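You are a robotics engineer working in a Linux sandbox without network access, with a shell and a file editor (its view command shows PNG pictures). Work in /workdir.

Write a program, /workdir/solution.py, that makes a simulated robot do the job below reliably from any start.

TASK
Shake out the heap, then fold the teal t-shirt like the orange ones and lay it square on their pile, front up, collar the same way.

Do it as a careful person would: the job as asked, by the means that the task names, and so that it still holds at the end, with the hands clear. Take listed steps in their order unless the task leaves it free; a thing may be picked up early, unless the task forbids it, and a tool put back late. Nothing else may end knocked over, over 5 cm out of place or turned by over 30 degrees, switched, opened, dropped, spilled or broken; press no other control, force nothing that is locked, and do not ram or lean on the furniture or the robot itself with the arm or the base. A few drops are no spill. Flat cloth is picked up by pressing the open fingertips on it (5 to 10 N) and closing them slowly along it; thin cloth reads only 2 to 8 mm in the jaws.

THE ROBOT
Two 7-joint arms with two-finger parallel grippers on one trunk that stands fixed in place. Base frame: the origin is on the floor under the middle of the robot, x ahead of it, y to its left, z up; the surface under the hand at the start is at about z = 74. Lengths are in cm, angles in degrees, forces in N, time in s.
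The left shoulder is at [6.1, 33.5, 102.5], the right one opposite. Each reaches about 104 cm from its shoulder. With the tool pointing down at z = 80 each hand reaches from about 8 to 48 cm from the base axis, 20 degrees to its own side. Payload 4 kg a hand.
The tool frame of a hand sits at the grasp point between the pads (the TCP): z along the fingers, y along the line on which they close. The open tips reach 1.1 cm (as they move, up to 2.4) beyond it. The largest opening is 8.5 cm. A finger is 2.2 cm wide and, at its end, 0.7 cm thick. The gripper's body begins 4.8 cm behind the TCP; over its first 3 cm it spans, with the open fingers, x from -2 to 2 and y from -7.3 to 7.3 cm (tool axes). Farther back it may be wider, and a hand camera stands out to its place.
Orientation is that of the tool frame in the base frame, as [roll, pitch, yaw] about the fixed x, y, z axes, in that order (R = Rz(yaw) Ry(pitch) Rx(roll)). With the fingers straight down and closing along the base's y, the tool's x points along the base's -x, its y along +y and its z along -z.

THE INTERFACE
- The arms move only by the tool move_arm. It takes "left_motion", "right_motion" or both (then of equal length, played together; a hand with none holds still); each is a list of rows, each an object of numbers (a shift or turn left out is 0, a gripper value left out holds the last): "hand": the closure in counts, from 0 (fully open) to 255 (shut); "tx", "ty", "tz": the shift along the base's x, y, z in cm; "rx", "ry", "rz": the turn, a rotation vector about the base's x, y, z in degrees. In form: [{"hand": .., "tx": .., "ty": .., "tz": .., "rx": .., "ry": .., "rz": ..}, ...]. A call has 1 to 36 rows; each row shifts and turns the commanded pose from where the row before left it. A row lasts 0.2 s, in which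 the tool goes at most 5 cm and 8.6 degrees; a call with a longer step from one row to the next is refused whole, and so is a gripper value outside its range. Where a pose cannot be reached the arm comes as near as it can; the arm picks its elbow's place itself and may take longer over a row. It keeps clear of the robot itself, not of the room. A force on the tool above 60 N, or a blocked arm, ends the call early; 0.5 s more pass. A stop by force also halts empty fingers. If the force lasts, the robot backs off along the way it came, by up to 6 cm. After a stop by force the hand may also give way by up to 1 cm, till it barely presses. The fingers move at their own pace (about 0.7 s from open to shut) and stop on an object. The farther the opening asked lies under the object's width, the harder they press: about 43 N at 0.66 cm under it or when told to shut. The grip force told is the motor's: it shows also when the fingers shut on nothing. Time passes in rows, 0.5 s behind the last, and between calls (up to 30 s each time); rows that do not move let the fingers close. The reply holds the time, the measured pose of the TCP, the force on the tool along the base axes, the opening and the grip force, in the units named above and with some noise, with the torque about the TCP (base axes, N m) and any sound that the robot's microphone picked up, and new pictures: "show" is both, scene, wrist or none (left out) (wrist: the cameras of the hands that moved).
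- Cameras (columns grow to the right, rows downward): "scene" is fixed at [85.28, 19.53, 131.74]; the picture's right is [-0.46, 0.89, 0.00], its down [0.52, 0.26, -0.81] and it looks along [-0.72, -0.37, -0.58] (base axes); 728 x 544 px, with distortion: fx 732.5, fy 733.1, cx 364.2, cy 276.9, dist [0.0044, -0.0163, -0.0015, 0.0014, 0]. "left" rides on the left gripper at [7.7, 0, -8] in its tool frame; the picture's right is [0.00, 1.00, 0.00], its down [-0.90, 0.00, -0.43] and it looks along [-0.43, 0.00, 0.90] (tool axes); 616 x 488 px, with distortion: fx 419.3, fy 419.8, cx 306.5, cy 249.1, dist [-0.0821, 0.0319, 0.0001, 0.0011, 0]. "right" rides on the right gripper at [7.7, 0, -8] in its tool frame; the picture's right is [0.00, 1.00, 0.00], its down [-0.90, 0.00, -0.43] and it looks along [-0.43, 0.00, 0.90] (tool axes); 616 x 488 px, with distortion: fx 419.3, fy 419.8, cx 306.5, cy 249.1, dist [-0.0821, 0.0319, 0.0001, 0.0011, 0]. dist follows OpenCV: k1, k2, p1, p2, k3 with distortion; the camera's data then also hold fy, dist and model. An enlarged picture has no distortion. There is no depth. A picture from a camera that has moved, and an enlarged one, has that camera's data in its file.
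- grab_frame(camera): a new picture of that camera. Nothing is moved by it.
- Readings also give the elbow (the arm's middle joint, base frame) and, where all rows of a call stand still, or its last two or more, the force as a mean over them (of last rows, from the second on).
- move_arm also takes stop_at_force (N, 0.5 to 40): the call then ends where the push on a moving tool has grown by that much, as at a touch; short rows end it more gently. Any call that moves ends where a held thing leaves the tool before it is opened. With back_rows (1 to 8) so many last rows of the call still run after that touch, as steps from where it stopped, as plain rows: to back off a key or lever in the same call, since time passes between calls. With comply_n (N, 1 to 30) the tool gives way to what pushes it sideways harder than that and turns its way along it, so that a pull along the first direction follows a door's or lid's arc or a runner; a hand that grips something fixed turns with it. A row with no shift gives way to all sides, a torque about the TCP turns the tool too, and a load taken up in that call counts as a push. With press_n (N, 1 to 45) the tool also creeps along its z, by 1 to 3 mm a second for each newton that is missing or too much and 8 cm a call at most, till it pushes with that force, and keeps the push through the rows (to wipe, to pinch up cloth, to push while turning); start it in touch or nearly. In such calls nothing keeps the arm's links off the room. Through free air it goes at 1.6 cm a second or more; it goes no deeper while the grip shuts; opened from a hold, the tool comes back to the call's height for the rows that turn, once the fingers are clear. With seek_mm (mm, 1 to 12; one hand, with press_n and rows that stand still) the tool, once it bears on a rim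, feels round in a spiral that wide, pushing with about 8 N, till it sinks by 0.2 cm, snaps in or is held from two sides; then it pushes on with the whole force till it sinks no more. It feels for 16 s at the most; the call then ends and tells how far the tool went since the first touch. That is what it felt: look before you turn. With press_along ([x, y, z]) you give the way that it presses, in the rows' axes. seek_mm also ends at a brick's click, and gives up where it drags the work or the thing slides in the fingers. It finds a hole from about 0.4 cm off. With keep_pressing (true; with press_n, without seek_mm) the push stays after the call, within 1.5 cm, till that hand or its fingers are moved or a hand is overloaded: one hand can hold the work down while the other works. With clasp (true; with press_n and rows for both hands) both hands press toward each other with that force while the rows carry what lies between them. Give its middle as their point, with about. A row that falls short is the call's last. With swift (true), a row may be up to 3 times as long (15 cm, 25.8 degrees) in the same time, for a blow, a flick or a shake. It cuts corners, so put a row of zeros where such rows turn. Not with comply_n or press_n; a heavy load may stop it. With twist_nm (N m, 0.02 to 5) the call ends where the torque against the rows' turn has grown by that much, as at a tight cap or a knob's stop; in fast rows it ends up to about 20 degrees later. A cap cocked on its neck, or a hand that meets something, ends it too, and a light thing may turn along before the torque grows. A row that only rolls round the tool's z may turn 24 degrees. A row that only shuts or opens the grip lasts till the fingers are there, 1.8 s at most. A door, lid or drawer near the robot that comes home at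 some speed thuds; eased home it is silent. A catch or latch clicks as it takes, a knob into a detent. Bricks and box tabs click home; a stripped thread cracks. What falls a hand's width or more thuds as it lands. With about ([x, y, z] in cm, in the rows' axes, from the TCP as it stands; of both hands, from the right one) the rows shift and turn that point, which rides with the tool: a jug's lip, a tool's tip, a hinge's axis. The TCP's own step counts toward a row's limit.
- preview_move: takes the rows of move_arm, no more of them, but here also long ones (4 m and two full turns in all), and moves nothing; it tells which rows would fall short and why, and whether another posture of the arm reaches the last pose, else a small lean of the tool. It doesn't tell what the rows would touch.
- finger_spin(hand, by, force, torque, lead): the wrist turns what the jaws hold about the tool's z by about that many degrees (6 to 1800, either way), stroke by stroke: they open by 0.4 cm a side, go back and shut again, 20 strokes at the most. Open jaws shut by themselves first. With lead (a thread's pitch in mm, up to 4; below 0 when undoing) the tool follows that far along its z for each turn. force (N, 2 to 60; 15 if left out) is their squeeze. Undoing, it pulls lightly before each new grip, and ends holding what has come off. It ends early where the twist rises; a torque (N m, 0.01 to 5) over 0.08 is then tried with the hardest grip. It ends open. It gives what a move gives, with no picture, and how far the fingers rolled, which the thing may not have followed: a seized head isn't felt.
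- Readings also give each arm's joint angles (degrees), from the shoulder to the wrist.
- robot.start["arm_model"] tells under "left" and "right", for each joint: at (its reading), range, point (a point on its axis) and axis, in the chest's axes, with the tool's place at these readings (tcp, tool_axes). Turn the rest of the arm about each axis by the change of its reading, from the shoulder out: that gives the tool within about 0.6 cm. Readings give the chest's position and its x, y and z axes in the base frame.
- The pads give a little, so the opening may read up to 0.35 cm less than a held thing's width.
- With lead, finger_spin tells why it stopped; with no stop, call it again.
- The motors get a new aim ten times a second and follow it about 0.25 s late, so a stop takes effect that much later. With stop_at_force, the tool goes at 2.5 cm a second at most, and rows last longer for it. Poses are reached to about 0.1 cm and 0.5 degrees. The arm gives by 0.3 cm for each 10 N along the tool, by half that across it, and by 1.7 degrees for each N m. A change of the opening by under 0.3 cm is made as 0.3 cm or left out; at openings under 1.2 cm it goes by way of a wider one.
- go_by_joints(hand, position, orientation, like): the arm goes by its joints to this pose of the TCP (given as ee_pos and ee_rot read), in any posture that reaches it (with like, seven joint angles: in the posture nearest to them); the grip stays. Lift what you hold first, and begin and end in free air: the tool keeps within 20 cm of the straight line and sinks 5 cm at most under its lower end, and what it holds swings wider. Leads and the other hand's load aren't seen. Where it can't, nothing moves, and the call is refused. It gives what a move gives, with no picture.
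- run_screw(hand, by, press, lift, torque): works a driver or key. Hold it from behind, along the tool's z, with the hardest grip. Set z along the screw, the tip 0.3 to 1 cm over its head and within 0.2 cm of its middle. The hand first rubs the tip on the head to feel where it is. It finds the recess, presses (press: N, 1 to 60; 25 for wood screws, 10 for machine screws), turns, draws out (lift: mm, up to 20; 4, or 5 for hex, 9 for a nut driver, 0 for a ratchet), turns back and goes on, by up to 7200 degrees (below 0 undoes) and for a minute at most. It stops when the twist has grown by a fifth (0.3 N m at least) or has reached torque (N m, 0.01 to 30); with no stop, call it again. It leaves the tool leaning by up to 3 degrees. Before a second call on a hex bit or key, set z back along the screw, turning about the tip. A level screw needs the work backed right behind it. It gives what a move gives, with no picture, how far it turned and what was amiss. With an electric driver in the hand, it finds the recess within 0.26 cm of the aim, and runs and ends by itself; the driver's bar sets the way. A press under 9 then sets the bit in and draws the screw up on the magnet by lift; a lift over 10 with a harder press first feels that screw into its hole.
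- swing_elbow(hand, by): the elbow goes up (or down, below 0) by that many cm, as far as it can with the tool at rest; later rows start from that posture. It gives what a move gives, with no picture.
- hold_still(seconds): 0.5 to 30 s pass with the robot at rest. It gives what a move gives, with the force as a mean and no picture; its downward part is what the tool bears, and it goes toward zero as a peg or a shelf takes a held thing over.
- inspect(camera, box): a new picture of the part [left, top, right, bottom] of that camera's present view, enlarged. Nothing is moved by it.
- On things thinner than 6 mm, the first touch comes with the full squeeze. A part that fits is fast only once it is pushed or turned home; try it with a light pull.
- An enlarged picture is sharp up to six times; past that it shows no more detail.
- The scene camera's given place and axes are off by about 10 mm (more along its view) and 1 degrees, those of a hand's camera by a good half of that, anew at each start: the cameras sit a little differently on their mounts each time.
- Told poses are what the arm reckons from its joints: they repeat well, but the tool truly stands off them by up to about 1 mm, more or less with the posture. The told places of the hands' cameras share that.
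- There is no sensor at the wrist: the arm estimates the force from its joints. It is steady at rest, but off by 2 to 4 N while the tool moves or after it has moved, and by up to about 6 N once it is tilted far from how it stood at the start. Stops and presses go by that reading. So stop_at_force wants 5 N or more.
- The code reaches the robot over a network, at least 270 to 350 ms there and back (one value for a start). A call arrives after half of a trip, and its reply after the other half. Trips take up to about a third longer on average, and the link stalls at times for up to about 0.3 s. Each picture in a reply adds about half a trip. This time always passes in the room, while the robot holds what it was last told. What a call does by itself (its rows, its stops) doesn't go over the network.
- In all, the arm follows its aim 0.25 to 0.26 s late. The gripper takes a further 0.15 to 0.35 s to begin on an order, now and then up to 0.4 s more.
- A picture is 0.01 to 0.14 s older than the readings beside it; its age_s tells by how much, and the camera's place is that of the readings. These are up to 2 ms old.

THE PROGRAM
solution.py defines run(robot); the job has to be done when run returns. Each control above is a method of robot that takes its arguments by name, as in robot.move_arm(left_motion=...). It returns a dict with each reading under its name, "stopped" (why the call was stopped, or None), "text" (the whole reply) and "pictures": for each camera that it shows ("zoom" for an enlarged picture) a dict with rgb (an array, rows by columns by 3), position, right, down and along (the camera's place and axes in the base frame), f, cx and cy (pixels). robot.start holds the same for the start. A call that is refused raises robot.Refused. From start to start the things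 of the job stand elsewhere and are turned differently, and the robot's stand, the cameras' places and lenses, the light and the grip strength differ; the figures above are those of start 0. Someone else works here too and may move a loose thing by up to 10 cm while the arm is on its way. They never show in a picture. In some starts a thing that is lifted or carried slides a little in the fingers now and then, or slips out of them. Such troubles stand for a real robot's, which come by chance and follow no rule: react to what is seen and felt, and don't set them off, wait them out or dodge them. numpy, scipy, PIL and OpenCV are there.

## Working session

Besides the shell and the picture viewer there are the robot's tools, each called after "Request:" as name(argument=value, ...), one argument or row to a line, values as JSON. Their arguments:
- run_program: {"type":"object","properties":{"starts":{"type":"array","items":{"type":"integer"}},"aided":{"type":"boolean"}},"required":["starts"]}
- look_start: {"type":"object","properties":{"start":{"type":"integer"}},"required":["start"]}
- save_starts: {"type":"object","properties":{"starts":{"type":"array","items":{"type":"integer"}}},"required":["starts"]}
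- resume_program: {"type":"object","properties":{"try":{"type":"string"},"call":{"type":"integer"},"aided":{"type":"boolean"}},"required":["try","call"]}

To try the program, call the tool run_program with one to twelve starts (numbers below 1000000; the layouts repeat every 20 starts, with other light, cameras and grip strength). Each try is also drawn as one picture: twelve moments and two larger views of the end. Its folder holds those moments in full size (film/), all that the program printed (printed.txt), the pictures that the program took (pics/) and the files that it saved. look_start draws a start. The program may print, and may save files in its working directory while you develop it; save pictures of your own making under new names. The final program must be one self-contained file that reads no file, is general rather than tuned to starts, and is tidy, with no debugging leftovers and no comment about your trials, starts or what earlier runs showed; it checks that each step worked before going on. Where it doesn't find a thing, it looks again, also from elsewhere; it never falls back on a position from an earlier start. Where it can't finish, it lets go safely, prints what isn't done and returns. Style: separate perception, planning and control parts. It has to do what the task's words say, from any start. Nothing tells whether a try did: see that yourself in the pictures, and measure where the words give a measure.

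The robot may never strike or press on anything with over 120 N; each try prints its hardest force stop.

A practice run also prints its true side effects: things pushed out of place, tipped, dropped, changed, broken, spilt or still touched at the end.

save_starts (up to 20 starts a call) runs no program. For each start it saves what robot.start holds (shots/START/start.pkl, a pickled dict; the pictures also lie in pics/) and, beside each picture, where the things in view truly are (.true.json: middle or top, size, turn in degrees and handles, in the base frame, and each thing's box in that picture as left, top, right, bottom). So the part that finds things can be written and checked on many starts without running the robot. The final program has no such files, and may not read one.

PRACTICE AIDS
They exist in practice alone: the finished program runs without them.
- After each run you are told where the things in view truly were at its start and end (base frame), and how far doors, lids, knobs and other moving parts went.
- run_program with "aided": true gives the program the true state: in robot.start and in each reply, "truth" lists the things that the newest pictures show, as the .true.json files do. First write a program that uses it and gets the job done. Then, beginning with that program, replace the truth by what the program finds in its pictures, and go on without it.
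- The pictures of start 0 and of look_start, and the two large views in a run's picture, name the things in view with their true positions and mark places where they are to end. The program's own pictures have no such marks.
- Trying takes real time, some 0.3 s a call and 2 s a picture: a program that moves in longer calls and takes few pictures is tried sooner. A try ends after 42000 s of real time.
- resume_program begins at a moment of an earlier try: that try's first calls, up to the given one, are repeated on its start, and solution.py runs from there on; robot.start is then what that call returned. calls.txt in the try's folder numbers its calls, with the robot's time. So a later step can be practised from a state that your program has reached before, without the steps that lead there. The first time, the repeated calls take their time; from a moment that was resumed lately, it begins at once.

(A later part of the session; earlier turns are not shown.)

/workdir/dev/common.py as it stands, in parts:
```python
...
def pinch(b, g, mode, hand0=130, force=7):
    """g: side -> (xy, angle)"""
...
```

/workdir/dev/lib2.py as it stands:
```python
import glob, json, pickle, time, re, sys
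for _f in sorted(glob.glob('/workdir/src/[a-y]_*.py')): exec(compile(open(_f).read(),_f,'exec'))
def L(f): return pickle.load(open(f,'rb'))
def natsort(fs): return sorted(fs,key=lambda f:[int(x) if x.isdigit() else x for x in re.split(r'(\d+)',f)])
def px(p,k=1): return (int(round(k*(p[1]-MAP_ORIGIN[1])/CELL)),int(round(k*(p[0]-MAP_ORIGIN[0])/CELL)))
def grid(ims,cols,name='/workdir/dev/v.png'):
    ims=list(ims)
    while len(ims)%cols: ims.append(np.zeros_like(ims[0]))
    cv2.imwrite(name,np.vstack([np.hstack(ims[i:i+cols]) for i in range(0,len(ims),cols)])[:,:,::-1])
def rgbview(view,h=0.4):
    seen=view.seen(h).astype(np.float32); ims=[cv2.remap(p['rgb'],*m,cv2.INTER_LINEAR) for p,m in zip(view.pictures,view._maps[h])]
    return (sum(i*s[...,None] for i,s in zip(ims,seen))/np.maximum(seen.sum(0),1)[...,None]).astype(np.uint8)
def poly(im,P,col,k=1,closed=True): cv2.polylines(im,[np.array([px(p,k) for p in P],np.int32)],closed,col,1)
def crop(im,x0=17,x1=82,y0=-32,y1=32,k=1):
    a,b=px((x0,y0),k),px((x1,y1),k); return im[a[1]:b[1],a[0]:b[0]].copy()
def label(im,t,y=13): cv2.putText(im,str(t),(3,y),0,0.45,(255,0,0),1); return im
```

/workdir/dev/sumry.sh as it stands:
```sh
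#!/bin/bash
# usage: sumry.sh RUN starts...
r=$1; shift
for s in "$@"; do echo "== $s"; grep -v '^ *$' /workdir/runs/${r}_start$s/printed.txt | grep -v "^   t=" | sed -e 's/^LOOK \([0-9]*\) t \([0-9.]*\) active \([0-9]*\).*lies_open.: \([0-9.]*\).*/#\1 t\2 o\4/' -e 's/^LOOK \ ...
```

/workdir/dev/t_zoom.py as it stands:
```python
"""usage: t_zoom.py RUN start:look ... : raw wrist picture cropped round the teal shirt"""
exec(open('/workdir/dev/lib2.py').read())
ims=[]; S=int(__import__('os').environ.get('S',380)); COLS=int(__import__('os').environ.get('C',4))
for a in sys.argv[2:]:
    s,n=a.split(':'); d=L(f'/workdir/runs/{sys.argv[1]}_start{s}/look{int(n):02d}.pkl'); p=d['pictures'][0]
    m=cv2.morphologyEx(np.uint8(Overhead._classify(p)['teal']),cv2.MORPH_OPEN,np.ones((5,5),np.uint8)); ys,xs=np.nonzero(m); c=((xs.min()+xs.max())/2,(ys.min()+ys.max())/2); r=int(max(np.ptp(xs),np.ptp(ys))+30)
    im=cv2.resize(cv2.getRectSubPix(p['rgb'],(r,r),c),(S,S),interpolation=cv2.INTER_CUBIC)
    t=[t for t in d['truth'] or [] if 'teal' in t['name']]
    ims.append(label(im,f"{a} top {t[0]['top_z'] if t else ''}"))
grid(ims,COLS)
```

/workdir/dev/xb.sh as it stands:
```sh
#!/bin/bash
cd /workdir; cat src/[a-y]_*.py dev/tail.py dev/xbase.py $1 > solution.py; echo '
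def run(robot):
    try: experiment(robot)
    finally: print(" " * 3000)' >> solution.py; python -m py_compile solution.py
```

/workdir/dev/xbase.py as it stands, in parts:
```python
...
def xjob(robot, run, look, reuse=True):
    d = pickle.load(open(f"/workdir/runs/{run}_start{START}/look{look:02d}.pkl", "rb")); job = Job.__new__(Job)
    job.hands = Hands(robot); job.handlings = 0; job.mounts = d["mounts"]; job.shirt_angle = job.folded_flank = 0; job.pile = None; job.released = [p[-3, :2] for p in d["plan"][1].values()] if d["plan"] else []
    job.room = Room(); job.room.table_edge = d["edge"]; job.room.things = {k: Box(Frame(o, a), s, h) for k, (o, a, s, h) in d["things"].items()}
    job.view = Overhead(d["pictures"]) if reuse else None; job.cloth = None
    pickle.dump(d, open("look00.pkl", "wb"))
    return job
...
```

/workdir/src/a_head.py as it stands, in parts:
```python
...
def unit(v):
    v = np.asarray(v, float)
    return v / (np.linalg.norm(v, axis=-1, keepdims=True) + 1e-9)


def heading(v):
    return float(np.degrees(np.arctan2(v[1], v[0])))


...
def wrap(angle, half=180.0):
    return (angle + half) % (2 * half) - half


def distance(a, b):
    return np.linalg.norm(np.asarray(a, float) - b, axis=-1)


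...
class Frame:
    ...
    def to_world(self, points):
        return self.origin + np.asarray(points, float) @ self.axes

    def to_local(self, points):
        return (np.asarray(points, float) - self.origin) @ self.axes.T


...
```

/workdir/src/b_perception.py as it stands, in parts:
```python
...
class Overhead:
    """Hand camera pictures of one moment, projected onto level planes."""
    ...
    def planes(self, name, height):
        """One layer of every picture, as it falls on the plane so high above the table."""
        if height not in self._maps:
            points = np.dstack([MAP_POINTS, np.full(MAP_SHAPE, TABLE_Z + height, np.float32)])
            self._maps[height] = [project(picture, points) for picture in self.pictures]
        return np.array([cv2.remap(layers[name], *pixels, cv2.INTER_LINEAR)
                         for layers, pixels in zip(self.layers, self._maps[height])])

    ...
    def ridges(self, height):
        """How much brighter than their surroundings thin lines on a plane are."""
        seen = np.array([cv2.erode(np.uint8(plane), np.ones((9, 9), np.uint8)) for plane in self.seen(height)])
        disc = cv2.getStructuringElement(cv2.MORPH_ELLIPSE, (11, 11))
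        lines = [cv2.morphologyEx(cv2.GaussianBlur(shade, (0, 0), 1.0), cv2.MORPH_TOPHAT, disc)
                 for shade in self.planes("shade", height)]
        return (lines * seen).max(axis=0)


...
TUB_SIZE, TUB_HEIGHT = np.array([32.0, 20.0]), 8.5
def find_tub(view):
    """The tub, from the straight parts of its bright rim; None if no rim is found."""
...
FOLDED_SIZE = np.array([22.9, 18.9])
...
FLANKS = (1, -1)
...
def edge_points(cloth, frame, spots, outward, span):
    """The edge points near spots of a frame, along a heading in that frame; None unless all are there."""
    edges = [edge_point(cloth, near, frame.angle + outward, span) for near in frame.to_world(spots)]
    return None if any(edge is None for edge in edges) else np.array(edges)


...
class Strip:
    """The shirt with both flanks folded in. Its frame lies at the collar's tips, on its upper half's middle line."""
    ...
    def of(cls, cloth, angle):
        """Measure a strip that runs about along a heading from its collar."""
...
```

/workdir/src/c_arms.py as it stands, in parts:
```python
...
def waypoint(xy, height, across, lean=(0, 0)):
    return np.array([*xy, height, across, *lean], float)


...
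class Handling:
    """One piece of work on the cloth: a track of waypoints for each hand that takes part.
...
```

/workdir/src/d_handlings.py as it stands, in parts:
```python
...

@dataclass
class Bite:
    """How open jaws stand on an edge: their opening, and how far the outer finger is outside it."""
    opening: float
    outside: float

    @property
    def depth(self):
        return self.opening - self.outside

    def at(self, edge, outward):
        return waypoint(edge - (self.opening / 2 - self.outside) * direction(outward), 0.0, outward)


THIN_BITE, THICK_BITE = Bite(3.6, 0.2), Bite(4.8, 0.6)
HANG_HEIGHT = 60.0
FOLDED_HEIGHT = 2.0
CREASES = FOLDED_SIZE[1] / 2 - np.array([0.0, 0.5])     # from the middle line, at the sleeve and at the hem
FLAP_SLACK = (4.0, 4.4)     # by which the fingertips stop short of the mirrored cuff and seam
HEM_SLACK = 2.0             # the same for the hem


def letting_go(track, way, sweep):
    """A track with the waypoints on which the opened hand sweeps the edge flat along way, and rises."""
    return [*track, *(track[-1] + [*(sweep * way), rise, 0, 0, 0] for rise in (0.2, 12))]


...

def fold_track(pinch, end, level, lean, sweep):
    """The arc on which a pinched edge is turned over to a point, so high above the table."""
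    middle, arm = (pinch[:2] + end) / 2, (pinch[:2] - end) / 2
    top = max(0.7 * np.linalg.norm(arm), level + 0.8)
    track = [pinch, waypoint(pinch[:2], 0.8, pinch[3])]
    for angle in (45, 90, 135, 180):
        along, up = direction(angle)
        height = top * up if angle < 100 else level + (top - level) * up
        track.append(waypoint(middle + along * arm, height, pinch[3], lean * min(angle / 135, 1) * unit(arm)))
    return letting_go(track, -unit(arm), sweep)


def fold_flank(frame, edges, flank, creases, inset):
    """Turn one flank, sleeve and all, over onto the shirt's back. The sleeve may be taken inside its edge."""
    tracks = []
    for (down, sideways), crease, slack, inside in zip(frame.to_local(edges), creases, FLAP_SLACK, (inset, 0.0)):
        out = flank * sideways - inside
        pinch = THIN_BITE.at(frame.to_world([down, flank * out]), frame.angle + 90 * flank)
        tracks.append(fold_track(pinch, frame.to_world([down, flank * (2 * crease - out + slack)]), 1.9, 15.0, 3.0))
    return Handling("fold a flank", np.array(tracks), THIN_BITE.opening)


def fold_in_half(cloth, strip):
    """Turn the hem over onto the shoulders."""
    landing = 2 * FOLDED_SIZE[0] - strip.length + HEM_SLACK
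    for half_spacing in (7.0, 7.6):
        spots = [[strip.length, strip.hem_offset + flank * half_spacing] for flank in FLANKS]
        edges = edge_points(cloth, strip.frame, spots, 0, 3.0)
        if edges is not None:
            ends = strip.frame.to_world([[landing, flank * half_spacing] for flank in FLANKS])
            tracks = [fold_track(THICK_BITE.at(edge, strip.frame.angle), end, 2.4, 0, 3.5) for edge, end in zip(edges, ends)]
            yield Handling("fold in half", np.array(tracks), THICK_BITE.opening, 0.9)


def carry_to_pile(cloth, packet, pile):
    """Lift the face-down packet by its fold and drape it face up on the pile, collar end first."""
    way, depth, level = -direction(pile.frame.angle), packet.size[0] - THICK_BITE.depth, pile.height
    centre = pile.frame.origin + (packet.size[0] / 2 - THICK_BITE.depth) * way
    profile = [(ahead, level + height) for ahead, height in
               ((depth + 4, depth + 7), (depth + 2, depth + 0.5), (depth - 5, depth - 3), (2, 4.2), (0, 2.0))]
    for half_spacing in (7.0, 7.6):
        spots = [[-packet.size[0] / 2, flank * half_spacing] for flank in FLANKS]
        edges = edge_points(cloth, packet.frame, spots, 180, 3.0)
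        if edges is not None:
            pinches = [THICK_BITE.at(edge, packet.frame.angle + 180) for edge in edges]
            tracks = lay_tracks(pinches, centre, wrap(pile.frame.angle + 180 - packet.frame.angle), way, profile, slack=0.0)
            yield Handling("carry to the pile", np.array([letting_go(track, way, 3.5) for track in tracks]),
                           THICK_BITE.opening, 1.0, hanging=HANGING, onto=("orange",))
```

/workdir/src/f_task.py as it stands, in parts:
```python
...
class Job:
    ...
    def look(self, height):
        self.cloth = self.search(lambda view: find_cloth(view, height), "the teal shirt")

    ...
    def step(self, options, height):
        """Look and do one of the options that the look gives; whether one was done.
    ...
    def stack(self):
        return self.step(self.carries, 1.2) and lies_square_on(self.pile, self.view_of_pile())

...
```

View /workdir/dev/v.png

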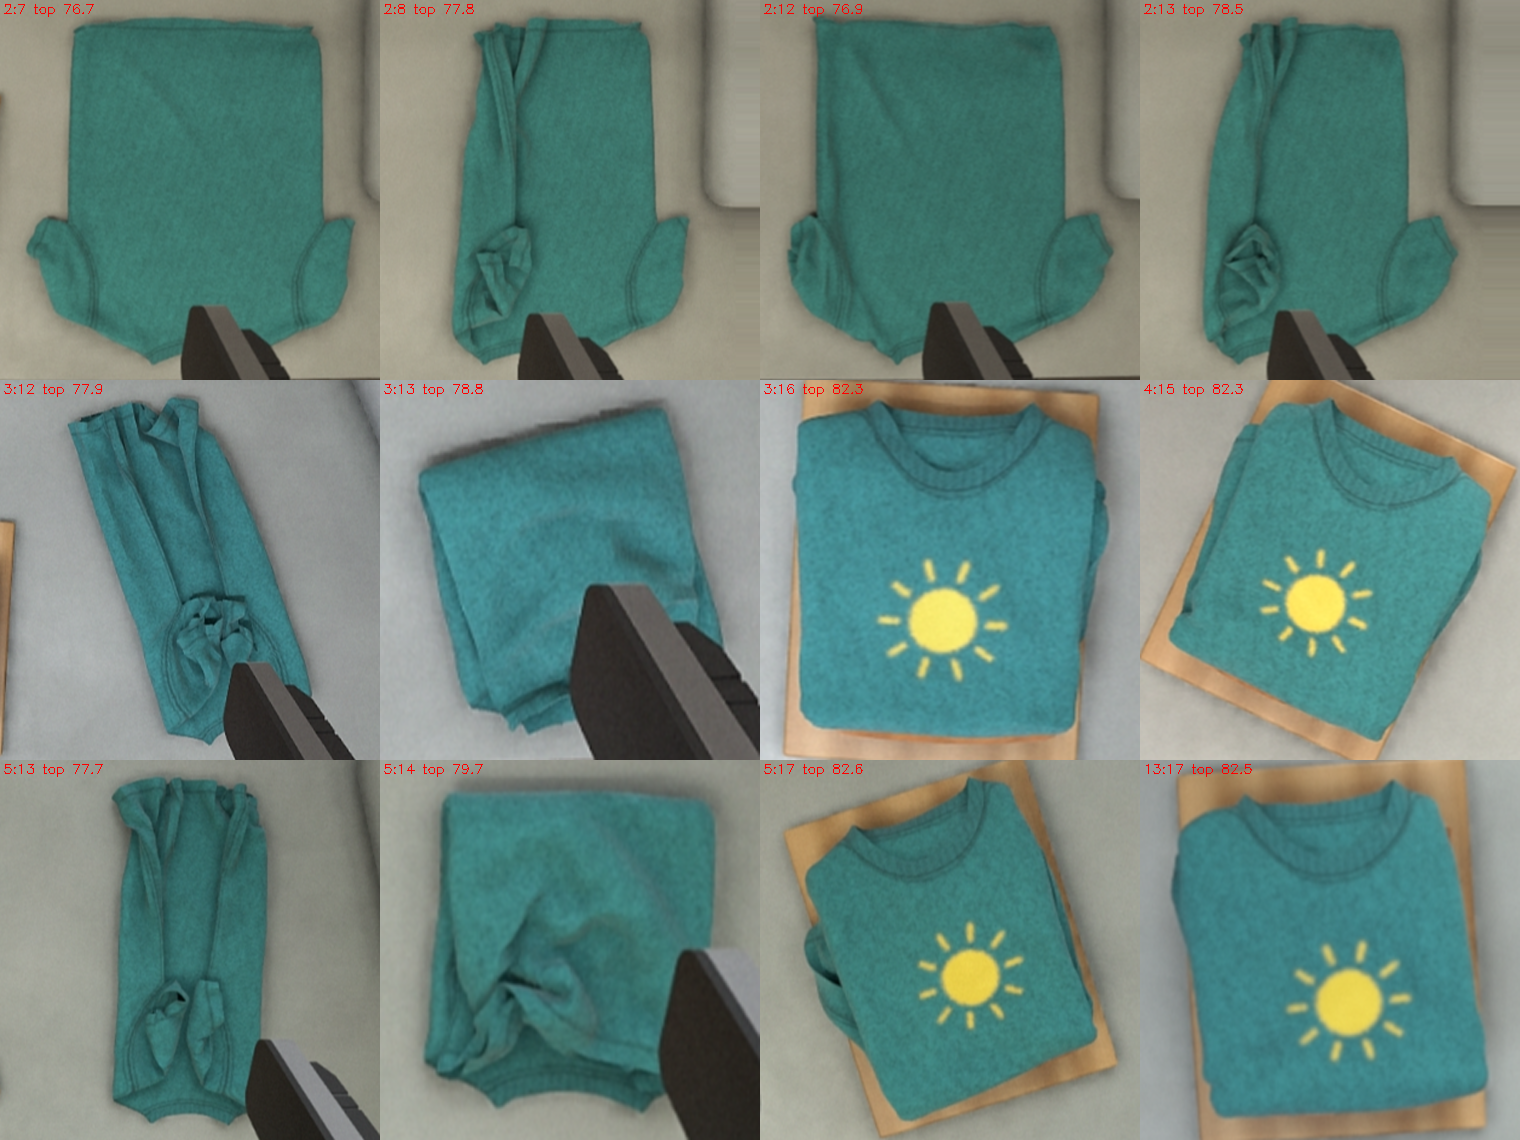

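```bash
cd /workdir && cat > dev/t_room.py <<'EOF'
exec(open('/workdir/dev/lib2.py').read())
for run in sys.argv[1:]:
  for dd in natsort(glob.glob(f'/workdir/runs/{run}_start*')):
    out=[]
    for f in natsort(glob.glob(dd+'/look*.pkl')):
        d=L(f); t=d['things']; out.append(' '.join(f"{k[0]}{np.round(v[0]).astype(int).tolist()}@{wrap(v[1],90):.0f}{'' if k=='tub' else np.round(v[2]).astype(int).tolist()}" for k,v in t.items()))
    print(dd.split('/')[-1]); last=None
    for i,o in enumerate(out):
        if o!=last: print('   ',i+1,o)
        last=o
EOF
python dev/t_room.py 015 | cut -c1-120 | head -120
```

```text
015_start1
    1 t[57, -36]@2 w[37, 38]@3[29, 22] o[37, 37]@3[22, 18]
    6 t[55, -16]@0 w[37, 38]@3[29, 22] o[37, 37]@3[22, 18]
    7 t[57, -36]@2 w[37, 38]@3[29, 22] o[37, 37]@3[22, 18]
    9 t[54, -16]@2 w[37, 38]@3[29, 22] o[37, 37]@3[22, 18]
    10 t[57, -36]@2 w[37, 38]@3[29, 22] o[37, 37]@3[22, 18]
    15 t[56, -16]@2 w[37, 38]@3[29, 22] o[37, 37]@3[22, 18]
    16 t[57, -36]@2 w[37, 38]@3[29, 22] o[37, 37]@3[22, 18]
    19 t[55, -16]@2 w[37, 38]@3[29, 22] o[37, 37]@3[22, 18]
015_start2
    1 t[67, -38]@-4 w[52, 31]@-8[29, 22] o[51, 31]@-6[22, 18]
    7 t[67, -38]@-2 w[52, 31]@-8[29, 22] o[51, 31]@-6[22, 18]
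    8 t[67, -38]@-4 w[52, 31]@-8[29, 22] o[51, 31]@-6[22, 18]
    18 t[67, -38]@-2 w[52, 31]@-8[29, 22] o[51, 31]@-6[22, 18]
    20 t[67, -38]@-4 w[52, 31]@-8[29, 22] o[51, 31]@-6[22, 18]
015_start3
    1 t[66, -36]@22 w[43, 31]@-5[28, 22] o[42, 31]@-6[22, 18]
    5 t[66, -36]@24 w[43, 31]@-5[28, 22] o[42, 31]@-6[22, 18]
    6 t[66, -36]@22 w[43, 31]@-5[28, 22] o[42, 31]@-6[22, 18]
    11 t[66, -36]@24 w[43, 31]@-5[28, 22] o[42, 31]@-6[22, 18]
    12 t[66, -36]@22 w[43, 31]@-5[28, 22] o[42, 31]@-6[22, 18]
015_start4
    1 t[65, -33]@-10 w[47, 36]@-26[29, 22] o[46, 36]@-26[22, 18]
    12 t[66, -33]@-10 w[47, 36]@-26[29, 22] o[46, 36]@-26[22, 18]
    14 t[65, -33]@-10 w[47, 36]@-26[29, 22] o[46, 36]@-26[22, 18]
015_start5
    1 t[62, -35]@12 w[42, 38]@18[29, 22] o[42, 37]@17[22, 18]
015_start13
    1 t[59, -33]@14 w[42, 37]@4[29, 22] o[41, 37]@4[22, 18]
```

```bash
cd /workdir && cat > /tmp/t.py <<'EOF'
exec(open('/workdir/dev/lib2.py').read())
ims=[]
for s,n in ((1,5),(1,6),(1,9),(1,19),(2,7),(3,5),(4,12),(13,6)):
    d=L(f'/workdir/runs/015_start{s}/look{n:02d}.pkl'); v=Overhead(d['pictures']); r=np.clip(v.ridges(TUB_HEIGHT)/0.05-0.3,0,1)
    im=rgbview(v,8.5); t=find_tub(v); R=np.dstack([np.uint8(255*r)]*3)
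    for i in (im,R): poly(i,t.corners,(255,0,0))
    ims+=[crop(im,25,95,-62,12),crop(R,25,95,-62,12)]
grid(ims,4)
EOF
python /tmp/t.py; cat dev/t_tub.py; cat dev/layouts.py
```

```text
exec(open('/workdir/dev/lib2.py').read())
M=L('/workdir/dev/mounts004.pkl'); ims=[]
for s in range(12):
    d=f'/workdir/runs/004_start{s}/'; m=M[s]
    r=L(d+'cal4.pkl'); v=Overhead([remounted(r['pictures'][a],m[a]) for a in ['right']])
    T={}
    for f in glob.glob(f'/workdir/shots/{s}/pics/000_*.true.json'):
        j=json.load(open(f)); j=j if isinstance(j,list) else j.get('things',j)
        for t in j: T[t['name']]=t
    t=[t for n,t in T.items() if 'tub' in n and t['centre'][1]<0][0]
    im=rgbview(v,8.5); poly(im,Frame(np.array(t['centre'][:2]),t['yaw']+90).to_world(rectangle(34,22)),(255,0,0))
    ims.append(label(crop(im,35,90,-65,-10),s))
grid(ims,4)
def layout(s):
    T={}
    for f in glob.glob(f'/workdir/shots/{s}/pics/000_*.true.json'):
        j=json.load(open(f)); j=j if isinstance(j,list) else j.get('things',j)
        for t in j: T[(t['name'],t['centre'][1]>0)]=t
    g=lambda n,side: (lambda t: None if t is None else Frame(np.array(t['centre'][:2]),wrap(t['yaw']+90)))(T.get((n,side)))
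    heap=[t for (n,_),t in T.items() if 'teal' in n][0]['centre']
    return dict(tub=g('laundry tub',False),board=g('laundry board',True),pile=g('folded orange t-shirt',True),heap=np.array(heap[:2]))
EDGE={0:24,1:19,2:29,3:24,4:24,5:19,6:19,7:19,8:24,9:19,10:19,11:19}
def room_of(s):
    l=layout(s); e=EDGE.get(s, 19 if l['heap'][0]<46.5 else 24 if l['heap'][0]<51.5 else 29)
    r=Room(); r.table_edge=e-0.3; r.things={'tub':Box(l['tub'],TUB_SIZE,8.5),'warm':Box(l['board'],np.array([29,22.5]),0.9),'orange':Box(l['pile'],np.array([24,20.3]),4.8)}
    return r,l
def patch(*polys): return Patch.largest(painted(*polys),10)
def folded_outline(flanks,w=9.45):
    P=SHIRT_OUTLINE.copy(); Q=resample(P,0.3)[0]
    for f in flanks: Q[:,1]=f*np.minimum(f*Q[:,1],w)
    return Q
```

View /workdir/dev/v.png

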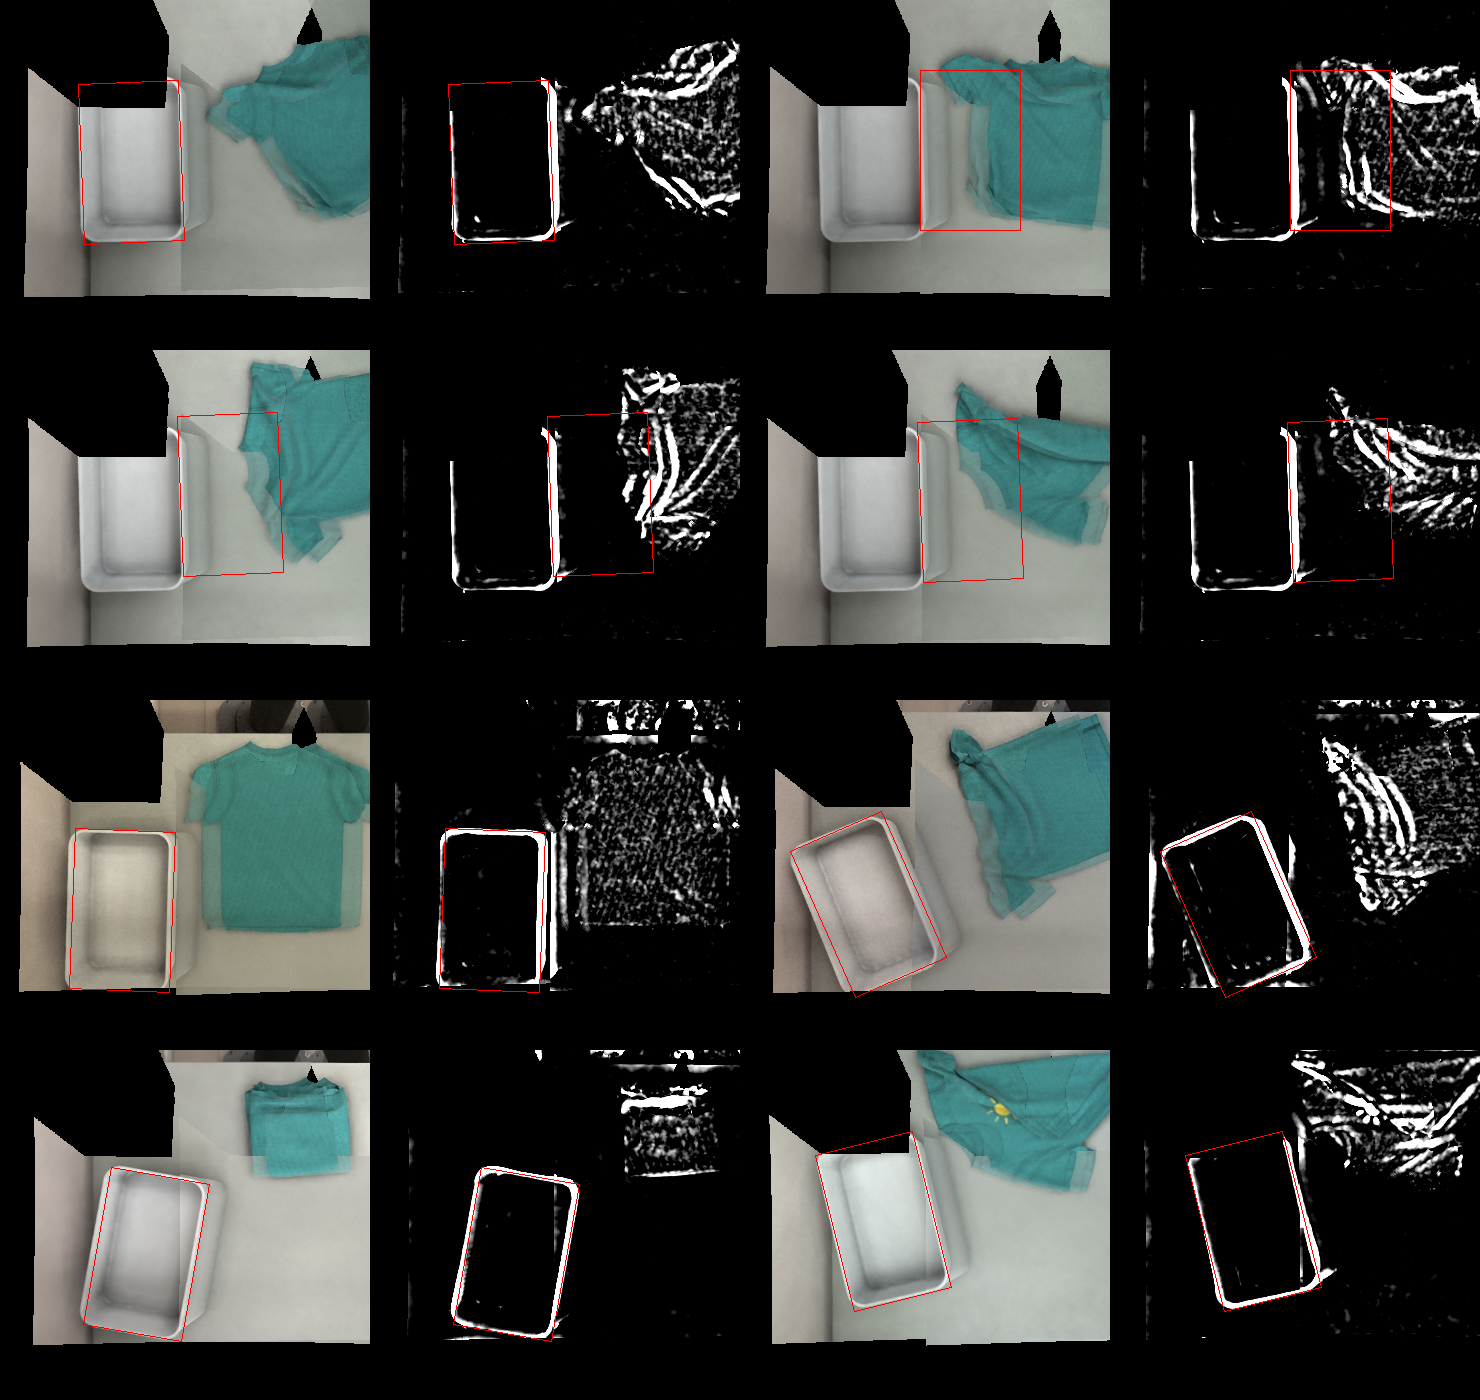

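```bash
cd /workdir && python - <<'EOF'
def sub(f, a, b):
    s = open(f).read(); assert s.count(a) == 1, (f, a, s.count(a)); open(f, 'w').write(s.replace(a, b))
sub('src/b_perception.py','''        """How much brighter than their surroundings thin lines on a plane are."""
        seen = np.array([cv2.erode(np.uint8(plane), np.ones((9, 9), np.uint8)) for plane in self.seen(height)])
''','''        """How much brighter than their surroundings thin lines on a plane are, away from the shirt."""
        seen = self.seen(height) & (self.planes("teal", height) < 0.5)
        seen = np.array([cv2.erode(np.uint8(plane), np.ones((9, 9), np.uint8)) for plane in seen])
''')
EOF
cat > /tmp/t.py <<'EOF'
exec(open('/workdir/dev/lib2.py').read())
for run in ('014','015'):
  for dd in natsort(glob.glob(f'/workdir/runs/{run}_start*')):
    out=[]
    for f in natsort(glob.glob(dd+'/look*.pkl')):
        d=L(f); t=find_tub(Overhead(d['pictures'])); out.append(None if t is None else (*np.round(t.frame.origin/2).astype(int)*2,))
    print(dd[-11:], {str(o and list(map(int,o))):out.count(o) for o in set(out)})
EOF
python /tmp/t.py; python dev/t_zoom.py 015 1:4 1:5 1:6 13:7 13:8 13:9 13:10 2:16 4:8 3:9 2:19 5:4; for i in 5 6; do grep "^LOOK $i " runs/015_start1/printed.txt; done
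```

```text
/014_start0 {'None': 1, '[66, -36]': 13}
/014_start2 {'[68, -38]': 13, 'None': 1}
/014_start7 {'[62, -32]': 14, 'None': 3}
/014_start9 {'[62, -32]': 13, 'None': 3}
014_start13 {'None': 1, '[60, -34]': 13}
014_start16 {'None': 1, '[70, -40]': 13}
/015_start1 {'[56, -36]': 6, 'None': 1, '[58, -36]': 12}
/015_start2 {'[68, -38]': 19, 'None': 1}
/015_start3 {'None': 3, '[66, -36]': 13}
/015_start4 {'None': 3, '[66, -32]': 12}
/015_start5 {'None': 3, '[62, -34]': 18}
015_start13 {'None': 3, '[60, -34]': 14}
LOOK 5 t 135.1 active 80 {'centre': [48.2, 4.2, 74.7], 'corners': [[28.4, 16.3, 74.7], [47.7, -22.0, 74.4], [69.5, -0.4, 74.1], [60.4, 27.0, 75.5]], 'top_z': 77.2, 'own_corners': [[60.4, 26.5, 74.4], [67.6, 1.0, 76.6], [46.8, -21.4, 74.6], [29.1, 15.5, 75.0]], 'lies_open': 0.81, 'neck': [34.8, -3.9, 74.2]}
LOOK 6 t 166.8 active 103 {'centre': [50.3, -1.6, 74.8], 'corners': [[35.5, -21.5, 74.3], [68.3, -14.6, 75.9], [73.6, 11.7, 74.7], [39.6, 19.3, 74.5]], 'top_z': 77.8, 'own_corners': [[73.6, 11.7, 74.7], [63.7, -15.5, 76.6], [36.3, -22.2, 74.1], [39.5, 18.2, 74.8]], 'lies_open': 0.79, 'neck': [35.8, -2.1, 74.2]}
```

View /workdir/dev/v.png

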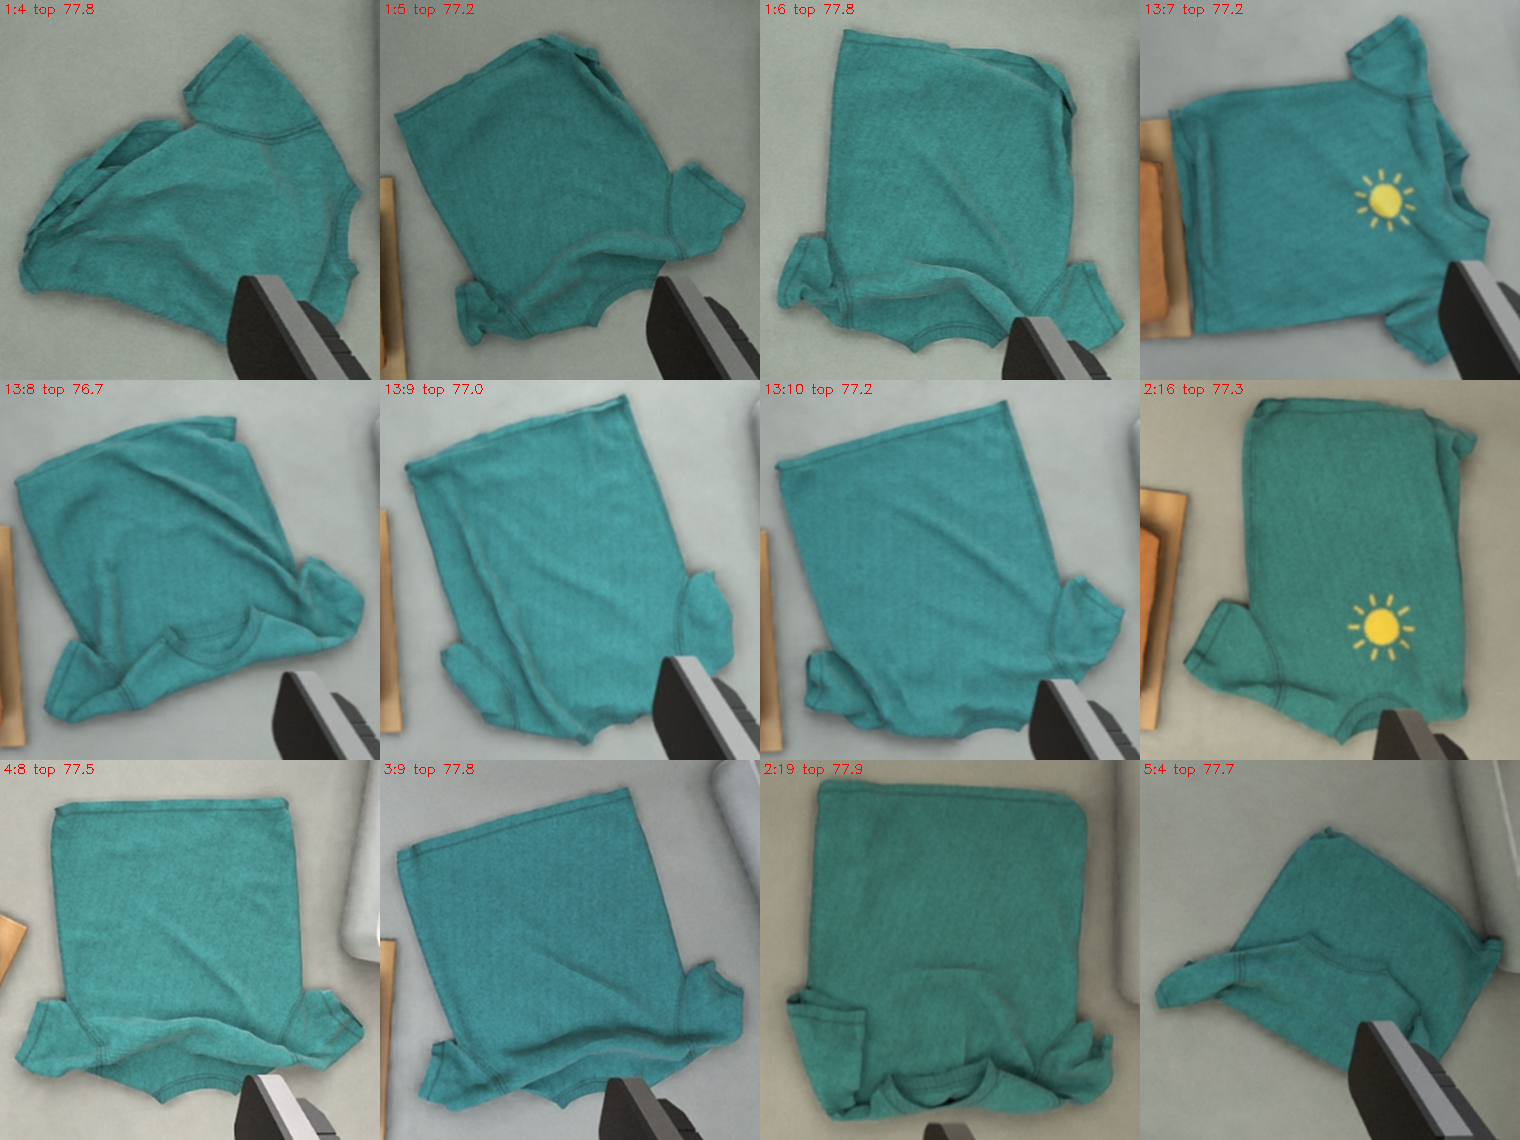

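```bash
cd /workdir && grep -n "go_by_joints\|wrist" runs/015_start2/calls.txt | sed -n 1,40p | cut -c1-140; sed -n 55,72p runs/015_start2/calls.txt | cut -c1-160; git status 2>/dev/null | head -1; grep -n "teal" src/b_perception.py | head -20
```

```text
1:1 9.1 s go_by_joints
2:2 18.3 s go_by_joints
8:8 36.3 s go_by_joints
20:20 77.3 s go_by_joints
30:30 108.0 s go_by_joints
39:39 138.8 s go_by_joints
48:48 167.5 s go_by_joints
64:64 218.0 s go_by_joints
74:74 250.6 s go_by_joints
84:84 281.8 s go_by_joints
85:85 283.6 s go_by_joints
109:109 365.8 s go_by_joints
110:110 367.4 s go_by_joints
120:120 399.3 s go_by_joints
130:130 430.3 s go_by_joints
131:131 432.4 s go_by_joints
140:140 461.0 s go_by_joints
141:141 463.2 s go_by_joints
158:158 522.6 s go_by_joints
167:167 551.7 s go_by_joints
168:168 553.2 s go_by_joints
55 190.8 s move_arm
56 194.3 s move_arm
57 196.3 s preview_move
58 202.3 s move_arm
59 205.1 s move_arm
60 207.7 s move_arm
61 209.4 s move_arm
62 211.6 s move_arm
63 215.1 s move_arm
64 218.0 s go_by_joints
65 218.9 s preview_move
66 223.8 s move_arm
67 226.6 s move_arm
68 230.3 s move_arm
69 234.5 s move_arm
70 239.9 s move_arm
71 241.6 s move_arm
72 243.4 s move_arm
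132:            "teal": (g > 1.3 * r) & (b < 1.22 * g) & (b > 0.72 * g) & (g > 22),
137:        layers["seen"] = ~finger_zone(picture) | layers["teal"] | layers["yellow"] | layers["warm"]
161:        seen = self.seen(height) & (self.planes("teal", height) < 0.5)
219:    """The teal shirt; its yellow print counts as part of it."""
220:    teal = view.mask(["teal"], height)
221:    near = cv2.dilate(np.uint8(teal), np.ones((15, 15), np.uint8)) > 0
222:    return Patch.largest(teal | (view.mask(["teal", "yellow"], height) & near), 60)
312:    """Whether the teal shirt covers the pile edge to edge, print up and collar the same way."""
```

```bash
cd /workdir && python - <<'EOF'
s=open('src/d_handlings.py').read()
i,j=s.index('def fold_track('),s.index('def fold_flank(')
s=s[:i]+'''def fold_track(pinch, end, arch, level, lean, sweep):
    """The track on which a pinched edge is turned over to a point, so high above the table."""
    way = end - pinch[:2]
    track = [pinch, waypoint(pinch[:2], 0.8, pinch[3])]
    for share, rise in arch:
        height = level + rise * np.linalg.norm(way) / 2
        track.append(waypoint(pinch[:2] + share * way, height, pinch[3], -lean * min(share, 1) * unit(way)))
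    return letting_go(track, unit(way), sweep)


'''+s[j:]
s=s.replace('''HEM_SLACK = 2.0 ''','''FLAP_ARCH = ((0.6, 0.75), (1.0, 0.6), (1.0, 0.0))       # shares of the way, and heights in half its length
HEM_ARCH = ((0.15, 0.37), (0.5, 0.58), (0.85, 0.41), (1.0, 0.0))
HEM_SLACK = 2.0 ''')
s=s.replace('slack)]), 1.9, 15.0, 3.0))','slack)]), FLAP_ARCH, 1.9, 15.0, 3.0))').replace('end, 2.4, 0, 3.5)','end, HEM_ARCH, 2.4, 0, 3.5)')
open('src/d_handlings.py','w').write(s)
EOF
cat > dev/x1.py <<'EOF'
def experiment(robot):
    print("keys", "arm_model" in robot.start)
    job = xjob(robot, "015", 7)
    job.step(job.first_flank_folds, 0.4) and job.step(job.second_flank_folds, 0.5)
    job.look(0.7); st = Strip.of(job.cloth, job.shirt_angle); print("strip", st.hem_offset, st.widths.round(1))
EOF
dev/xb.sh dev/x1.py
```

```text
(no output)
```

Request:
resume_program(
  try="015_start2",
  call=56,
  aided=true,
)

```text
start 2: the program ran to its end; ended at 245 s after 17 calls; force stops 0; side effects: none; picture: runs/016_start2/film.png
truly, at the start (base frame, cm): teal t-shirt middle [53.8, -4.1, 77.2], its own corners (two of the hem, then the upper outer ends) [[45.9, -4.5, 74.1], [53.1, -3.7, 74.1], [58.7, -13.9, 74.1], [48.3, 3.6, 74.1]], the middle of its top edge [62.2, -6.3, 74.5], 21% lying open; folded orange t-shirt middle [51.0, 30.9, 78.0], turned -97.0 degrees; laundry tub middle [67.3, -38.4, 78.2], turned -91.0 degrees; folded orange t-shirt middle [51.6, 31.4, 75.9], turned -99.0 degrees; laundry board middle [51.5, 31.3, 74.4], turned -98.0 degrees
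truly, at the end (base frame, cm): teal t-shirt middle [52.4, -6.2, 74.9], its own corners (two of the hem, then the upper outer ends) [[72.3, -4.4, 75.9], [74.6, -11.2, 76.5], [43.1, -10.8, 75.0], [45.0, -2.0, 76.7]], the middle of its top edge [32.7, -5.7, 74.2], 48% lying open
```

```bash
cd /workdir; dev/sumry.sh 016 2; python dev/t_zoom.py 016 2:0 2:1 2:2; ls runs/016_start2/pics
```

```text
== 2
keys True    fit sc190 at [30.6 -6.5] a-0.3 body 0.99 extra 14 up False    edges [17.9 19.1 21.3 20.7 16.4 16.2 16.2 16.  15.9 16.1 15.9] [17.9 18.9 19.2 20.  16.2 16.  16.  16.  16.  15.9 15.5] DO fold a flank ok
#1 t214.4 o0.71    fit sc128 at [31.3 -5.9] a0.6 body 0.98 extra 7 up False    edges [8.6 8.6 8.4 8.4 8.3 8.5 8.4 8.4 8.4 8.3 8.3] [18.  19.  19.2 20.1 16.1 15.9 16.  15.9 15.9 15.7 15.5] DO fold a flank ok
#2 t240.8 o0.48 strip -0.0802324088549371 [16.5 16.7 16.5 16.3 16.4 16.7 16.9 17.  16.9 17.1 17. ] 

080_left.json
080_left.png
080_right.json
080_right.png
085_scene.json
085_scene.png
088_left.json
088_left.png
088_right.json
088_right.png
095_scene.json
095_scene.png
098_left.json
098_left.png
098_right.json
098_right.png
```

View /workdir/dev/v.png

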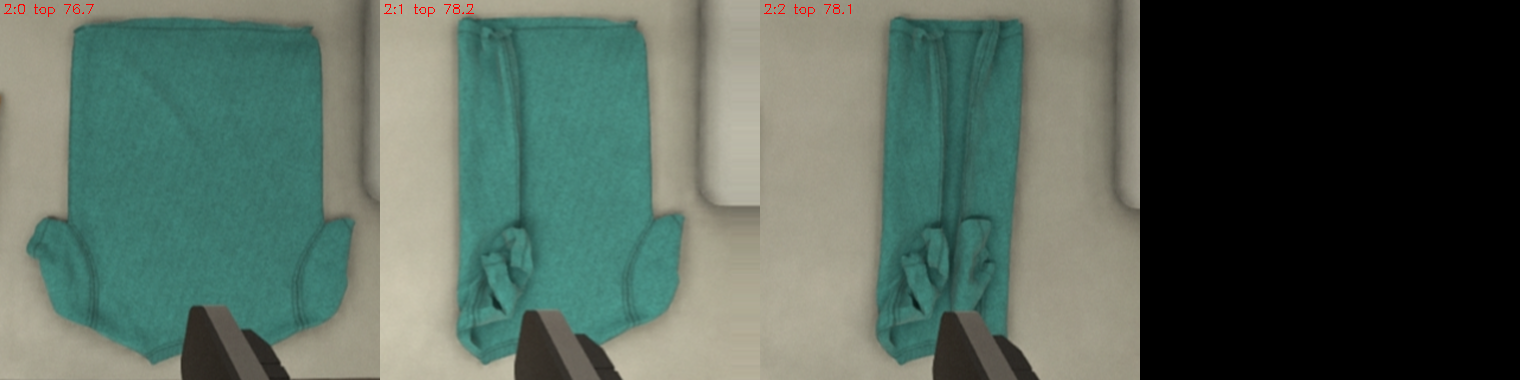

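```bash
cd /workdir && python - <<'EOF'
s=open('src/d_handlings.py').read()
i,j=s.index('def fold_track('),s.index('def carry_to_pile(')
s=s[:i]+'''def fold_track(edge, crease, bite, fold):
    """The track on which an edge is pinched, lifted over a point of its crease and laid down beyond it."""
    way, flap = unit(crease - edge), distance(crease, edge) - bite.depth
    pinch, top = bite.at(edge, heading(-way)), flap + fold.lift
    course = [(pinch[:2], 0.8, 0.0), (crease, top, 0.5), (crease + 0.6 * top * way, 0.8 * top, 1.0),
              (crease + (flap - fold.slack) * way, fold.level, 1.0)]
    track = [pinch] + [waypoint(xy, height, pinch[3], -share * fold.lean * way) for xy, height, share in course]
    return letting_go(track, way, fold.sweep)


def fold_flank(frame, edges, flank, creases, inset):
    """Turn one flank, sleeve and all, over onto the shirt's back. The sleeve may be taken inside its edge."""
    tracks = []
    for (down, sideways), crease, fold, inside in zip(frame.to_local(edges), creases, (SLEEVE_FOLD, SEAM_FOLD), (inset, 0.0)):
        line = frame.to_world([[down, sideways - flank * inside], [down, flank * crease]])
        tracks.append(fold_track(*line, THIN_BITE, fold))
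    return Handling("fold a flank", np.array(tracks), THIN_BITE.opening)


def fold_in_half(cloth, strip):
    """Turn the hem over onto the shoulders."""
    for half_spacing in (7.0, 7.6):
        spots = [[strip.length, strip.hem_offset + flank * half_spacing] for flank in FLANKS]
        edges = edge_points(cloth, strip.frame, spots, 0, 3.0)
        if edges is not None:
            creases = strip.frame.to_world([[FOLDED_SIZE[0], strip.hem_offset / 2 + flank * half_spacing] for flank in FLANKS])
            tracks = [fold_track(edge, crease, THICK_BITE, HEM_FOLD) for edge, crease in zip(edges, creases)]
            yield Handling("fold in half", np.array(tracks), THICK_BITE.opening, 0.9)


'''+s[j:]
i,j=s.index('FLAP_SLACK = '),s.index('def letting_go')
s=s[:i]+'''

@dataclass
class Fold:
    """How the fingertips turn an edge over."""
    lift: float     # by which they rise more than the flap is long
    slack: float    # by which they stop short of stretching the flap
    level: float    # height at which they let go
    lean: float     # by which they then point back at the crease
    sweep: float    # how far they brush the edge flat


SLEEVE_FOLD, SEAM_FOLD, HEM_FOLD = Fold(-0.4, 0.8, 1.9, 15, 3.0), Fold(1.2, 1.2, 1.9, 15, 3.0), Fold(-2.2, -1.0, 2.4, 0, 3.5)


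'''+s[j:]
open('src/d_handlings.py','w').write(s)
EOF
cat > dev/x1.py <<'EOF'
def experiment(robot):
    job = xjob(robot, "015", 7)
    job.fold() and job.stack()
EOF
dev/xb.sh dev/x1.py
```

```text
(no output)
```

Request:
resume_program(
  try="015_start2",
  call=56,
  aided=true,
)

```text
start 2: the program ran to its end; ended at 218 s after 8 calls; force stops 0; side effects: none; picture: runs/017_start2/film.png
truly, at the start (base frame, cm): teal t-shirt middle [53.8, -4.1, 77.2], its own corners (two of the hem, then the upper outer ends) [[45.9, -4.5, 74.1], [53.1, -3.7, 74.1], [58.7, -13.9, 74.1], [48.3, 3.6, 74.1]], the middle of its top edge [62.2, -6.3, 74.5], 21% lying open; folded orange t-shirt middle [51.0, 30.9, 78.0], turned -97.0 degrees; laundry tub middle [67.3, -38.4, 78.2], turned -91.0 degrees; folded orange t-shirt middle [51.6, 31.4, 75.9], turned -99.0 degrees; laundry board middle [51.5, 31.3, 74.4], turned -98.0 degrees
truly, at the end (base frame, cm): teal t-shirt middle [53.9, -9.3, 74.8], its own corners (two of the hem, then the upper outer ends) [[73.9, -7.4, 75.9], [74.7, -20.8, 74.2], [44.2, -21.4, 74.1], [47.8, -1.5, 76.3]], the middle of its top edge [35.4, -4.2, 74.2], 65% lying open
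```

```bash
cd /workdir; grep -v '^ *$' runs/017_start2/printed.txt | cut -c1-330; python dev/t_zoom.py 017 2:0 2:1
```

```text
   fit sc190 at [30.6 -6.5] a-0.3 body 0.99 extra 14 up False
   edges [17.9 19.1 21.3 20.7 16.4 16.2 16.2 16.  15.9 16.1 15.9] [17.9 18.9 19.2 20.  16.2 16.  16.  16.  16.  15.9 15.5]
DO fold a flank {'left': ([43.4, 12.3, 76.2, -0.3, 20.0, -0.1], [43.3, -4.4, 78.0, -0.3, 20.1, 14.9]), 'right': ([70.8, 7.6, 76.2, -0.3, 20.0, -0.1], [70.8, -0.7, 78.0, -0.3, 20.1, 14.9])}
   t=201.4 real=32 n=22 {} None | l [43.5, 12.2, 76.9] F[-1.8, 0.0, 1.5] w3.65 g0.5 q7=-75.2 el[23, 13, 136] | r [70.9, 7.7, 76.9] F[0.0, -1.0, 1.2] w3.6 g0.1 q7=-42.3 el[37, -9, 118] |
   t=204.6 real=96 n=3 {'press_n': 7.0} None | l [43.7, 12.0, 77.0] F[-0.2, -2.5, 7.6] w0.29 g36.1 q7=-75.2 el[23, 13, 136] | r [71.2, 7.7, 76.8] F[-2.2, -0.7, 5.9] w0.32 g37.6 q7=-42.2 el[37, -9, 118] |
   t=207.3 real=161 n=9 {'show': 'scene'} None | l [43.2, -4.1, 77.6] F[-1.2, 0.8, -0.3] w0.29 g35.1 q7=-77.5 el[21, 4, 129] | r [70.6, -0.7, 77.5] F[1.3, 0.0, 1.8] w0.32 g37.8 q7=-27.0 el[40, -22, 125] |
   t=209.8 real=190 n=1 {} None | l [43.2, -4.1, 77.6] F[-1.7, 0.1, -2.2] w3.01 g0.0 q7=-77.5 el[21, 4, 129] | r [70.7, -0.7, 77.5] F[1.7, 0.0, 2.6] w3.01 g0.1 q7=-26.8 el[40, -22, 125] |
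   t=211.9 real=206 n=6 {} None | l [43.4, -7.4, 90.0] F[-1.1, -1.2, -3.8] w3.01 g0.1 q7=-69.9 el[19, 8, 134] | r [70.7, -3.7, 89.9] F[-0.2, -0.4, 1.4] w3.01 g0.0 q7=-24.3 el[35, -25, 132] |
STEP first_flank_folds True
   t=215.4 real=224 n=13 {'show': 'wrist'} None | l [47.0, 15.0, 126.0] F[-1.3, -1.5, -1.8] w8.51 g0.1 q7=-29.9 el[9, 31, 144] | r [47.0, -14.9, 126.0] F[-0.7, -0.1, 2.0] w8.48 g0.1 q7=-31.6 el[9, -32, 144] |
LOOK 1 t 215.4 active 18 {'centre': [53.9, -9.3, 74.8], 'corners': [[38.0, -22.9, 74.9], [74.7, -20.8, 74.2], [74.4, -3.1, 75.2], [38.4, 5.2, 74.7]], 'top_z': 78.7, 'own_corners': [[73.9, -7.4, 75.9], [74.7, -20.8, 74.2], [44.2, -21.4, 74.1], [47.8, -1.5, 76.3]], 'lies_open': 0.65, 'neck': [35.4, -4.2, 74.2]}
   fit sc94 at [32.4 -4.3] a-2.8 body 0.80 extra 11 up False
   edges [9.6 9.2 8.5 7.7 7.3 7.1 6.5 5.9 5.2 3.3 3.2] [18.6 19.6 20.1 20.8 16.8 16.6 16.2 15.8 15.7 15.5 15.1]
STEP second_flank_folds False
```

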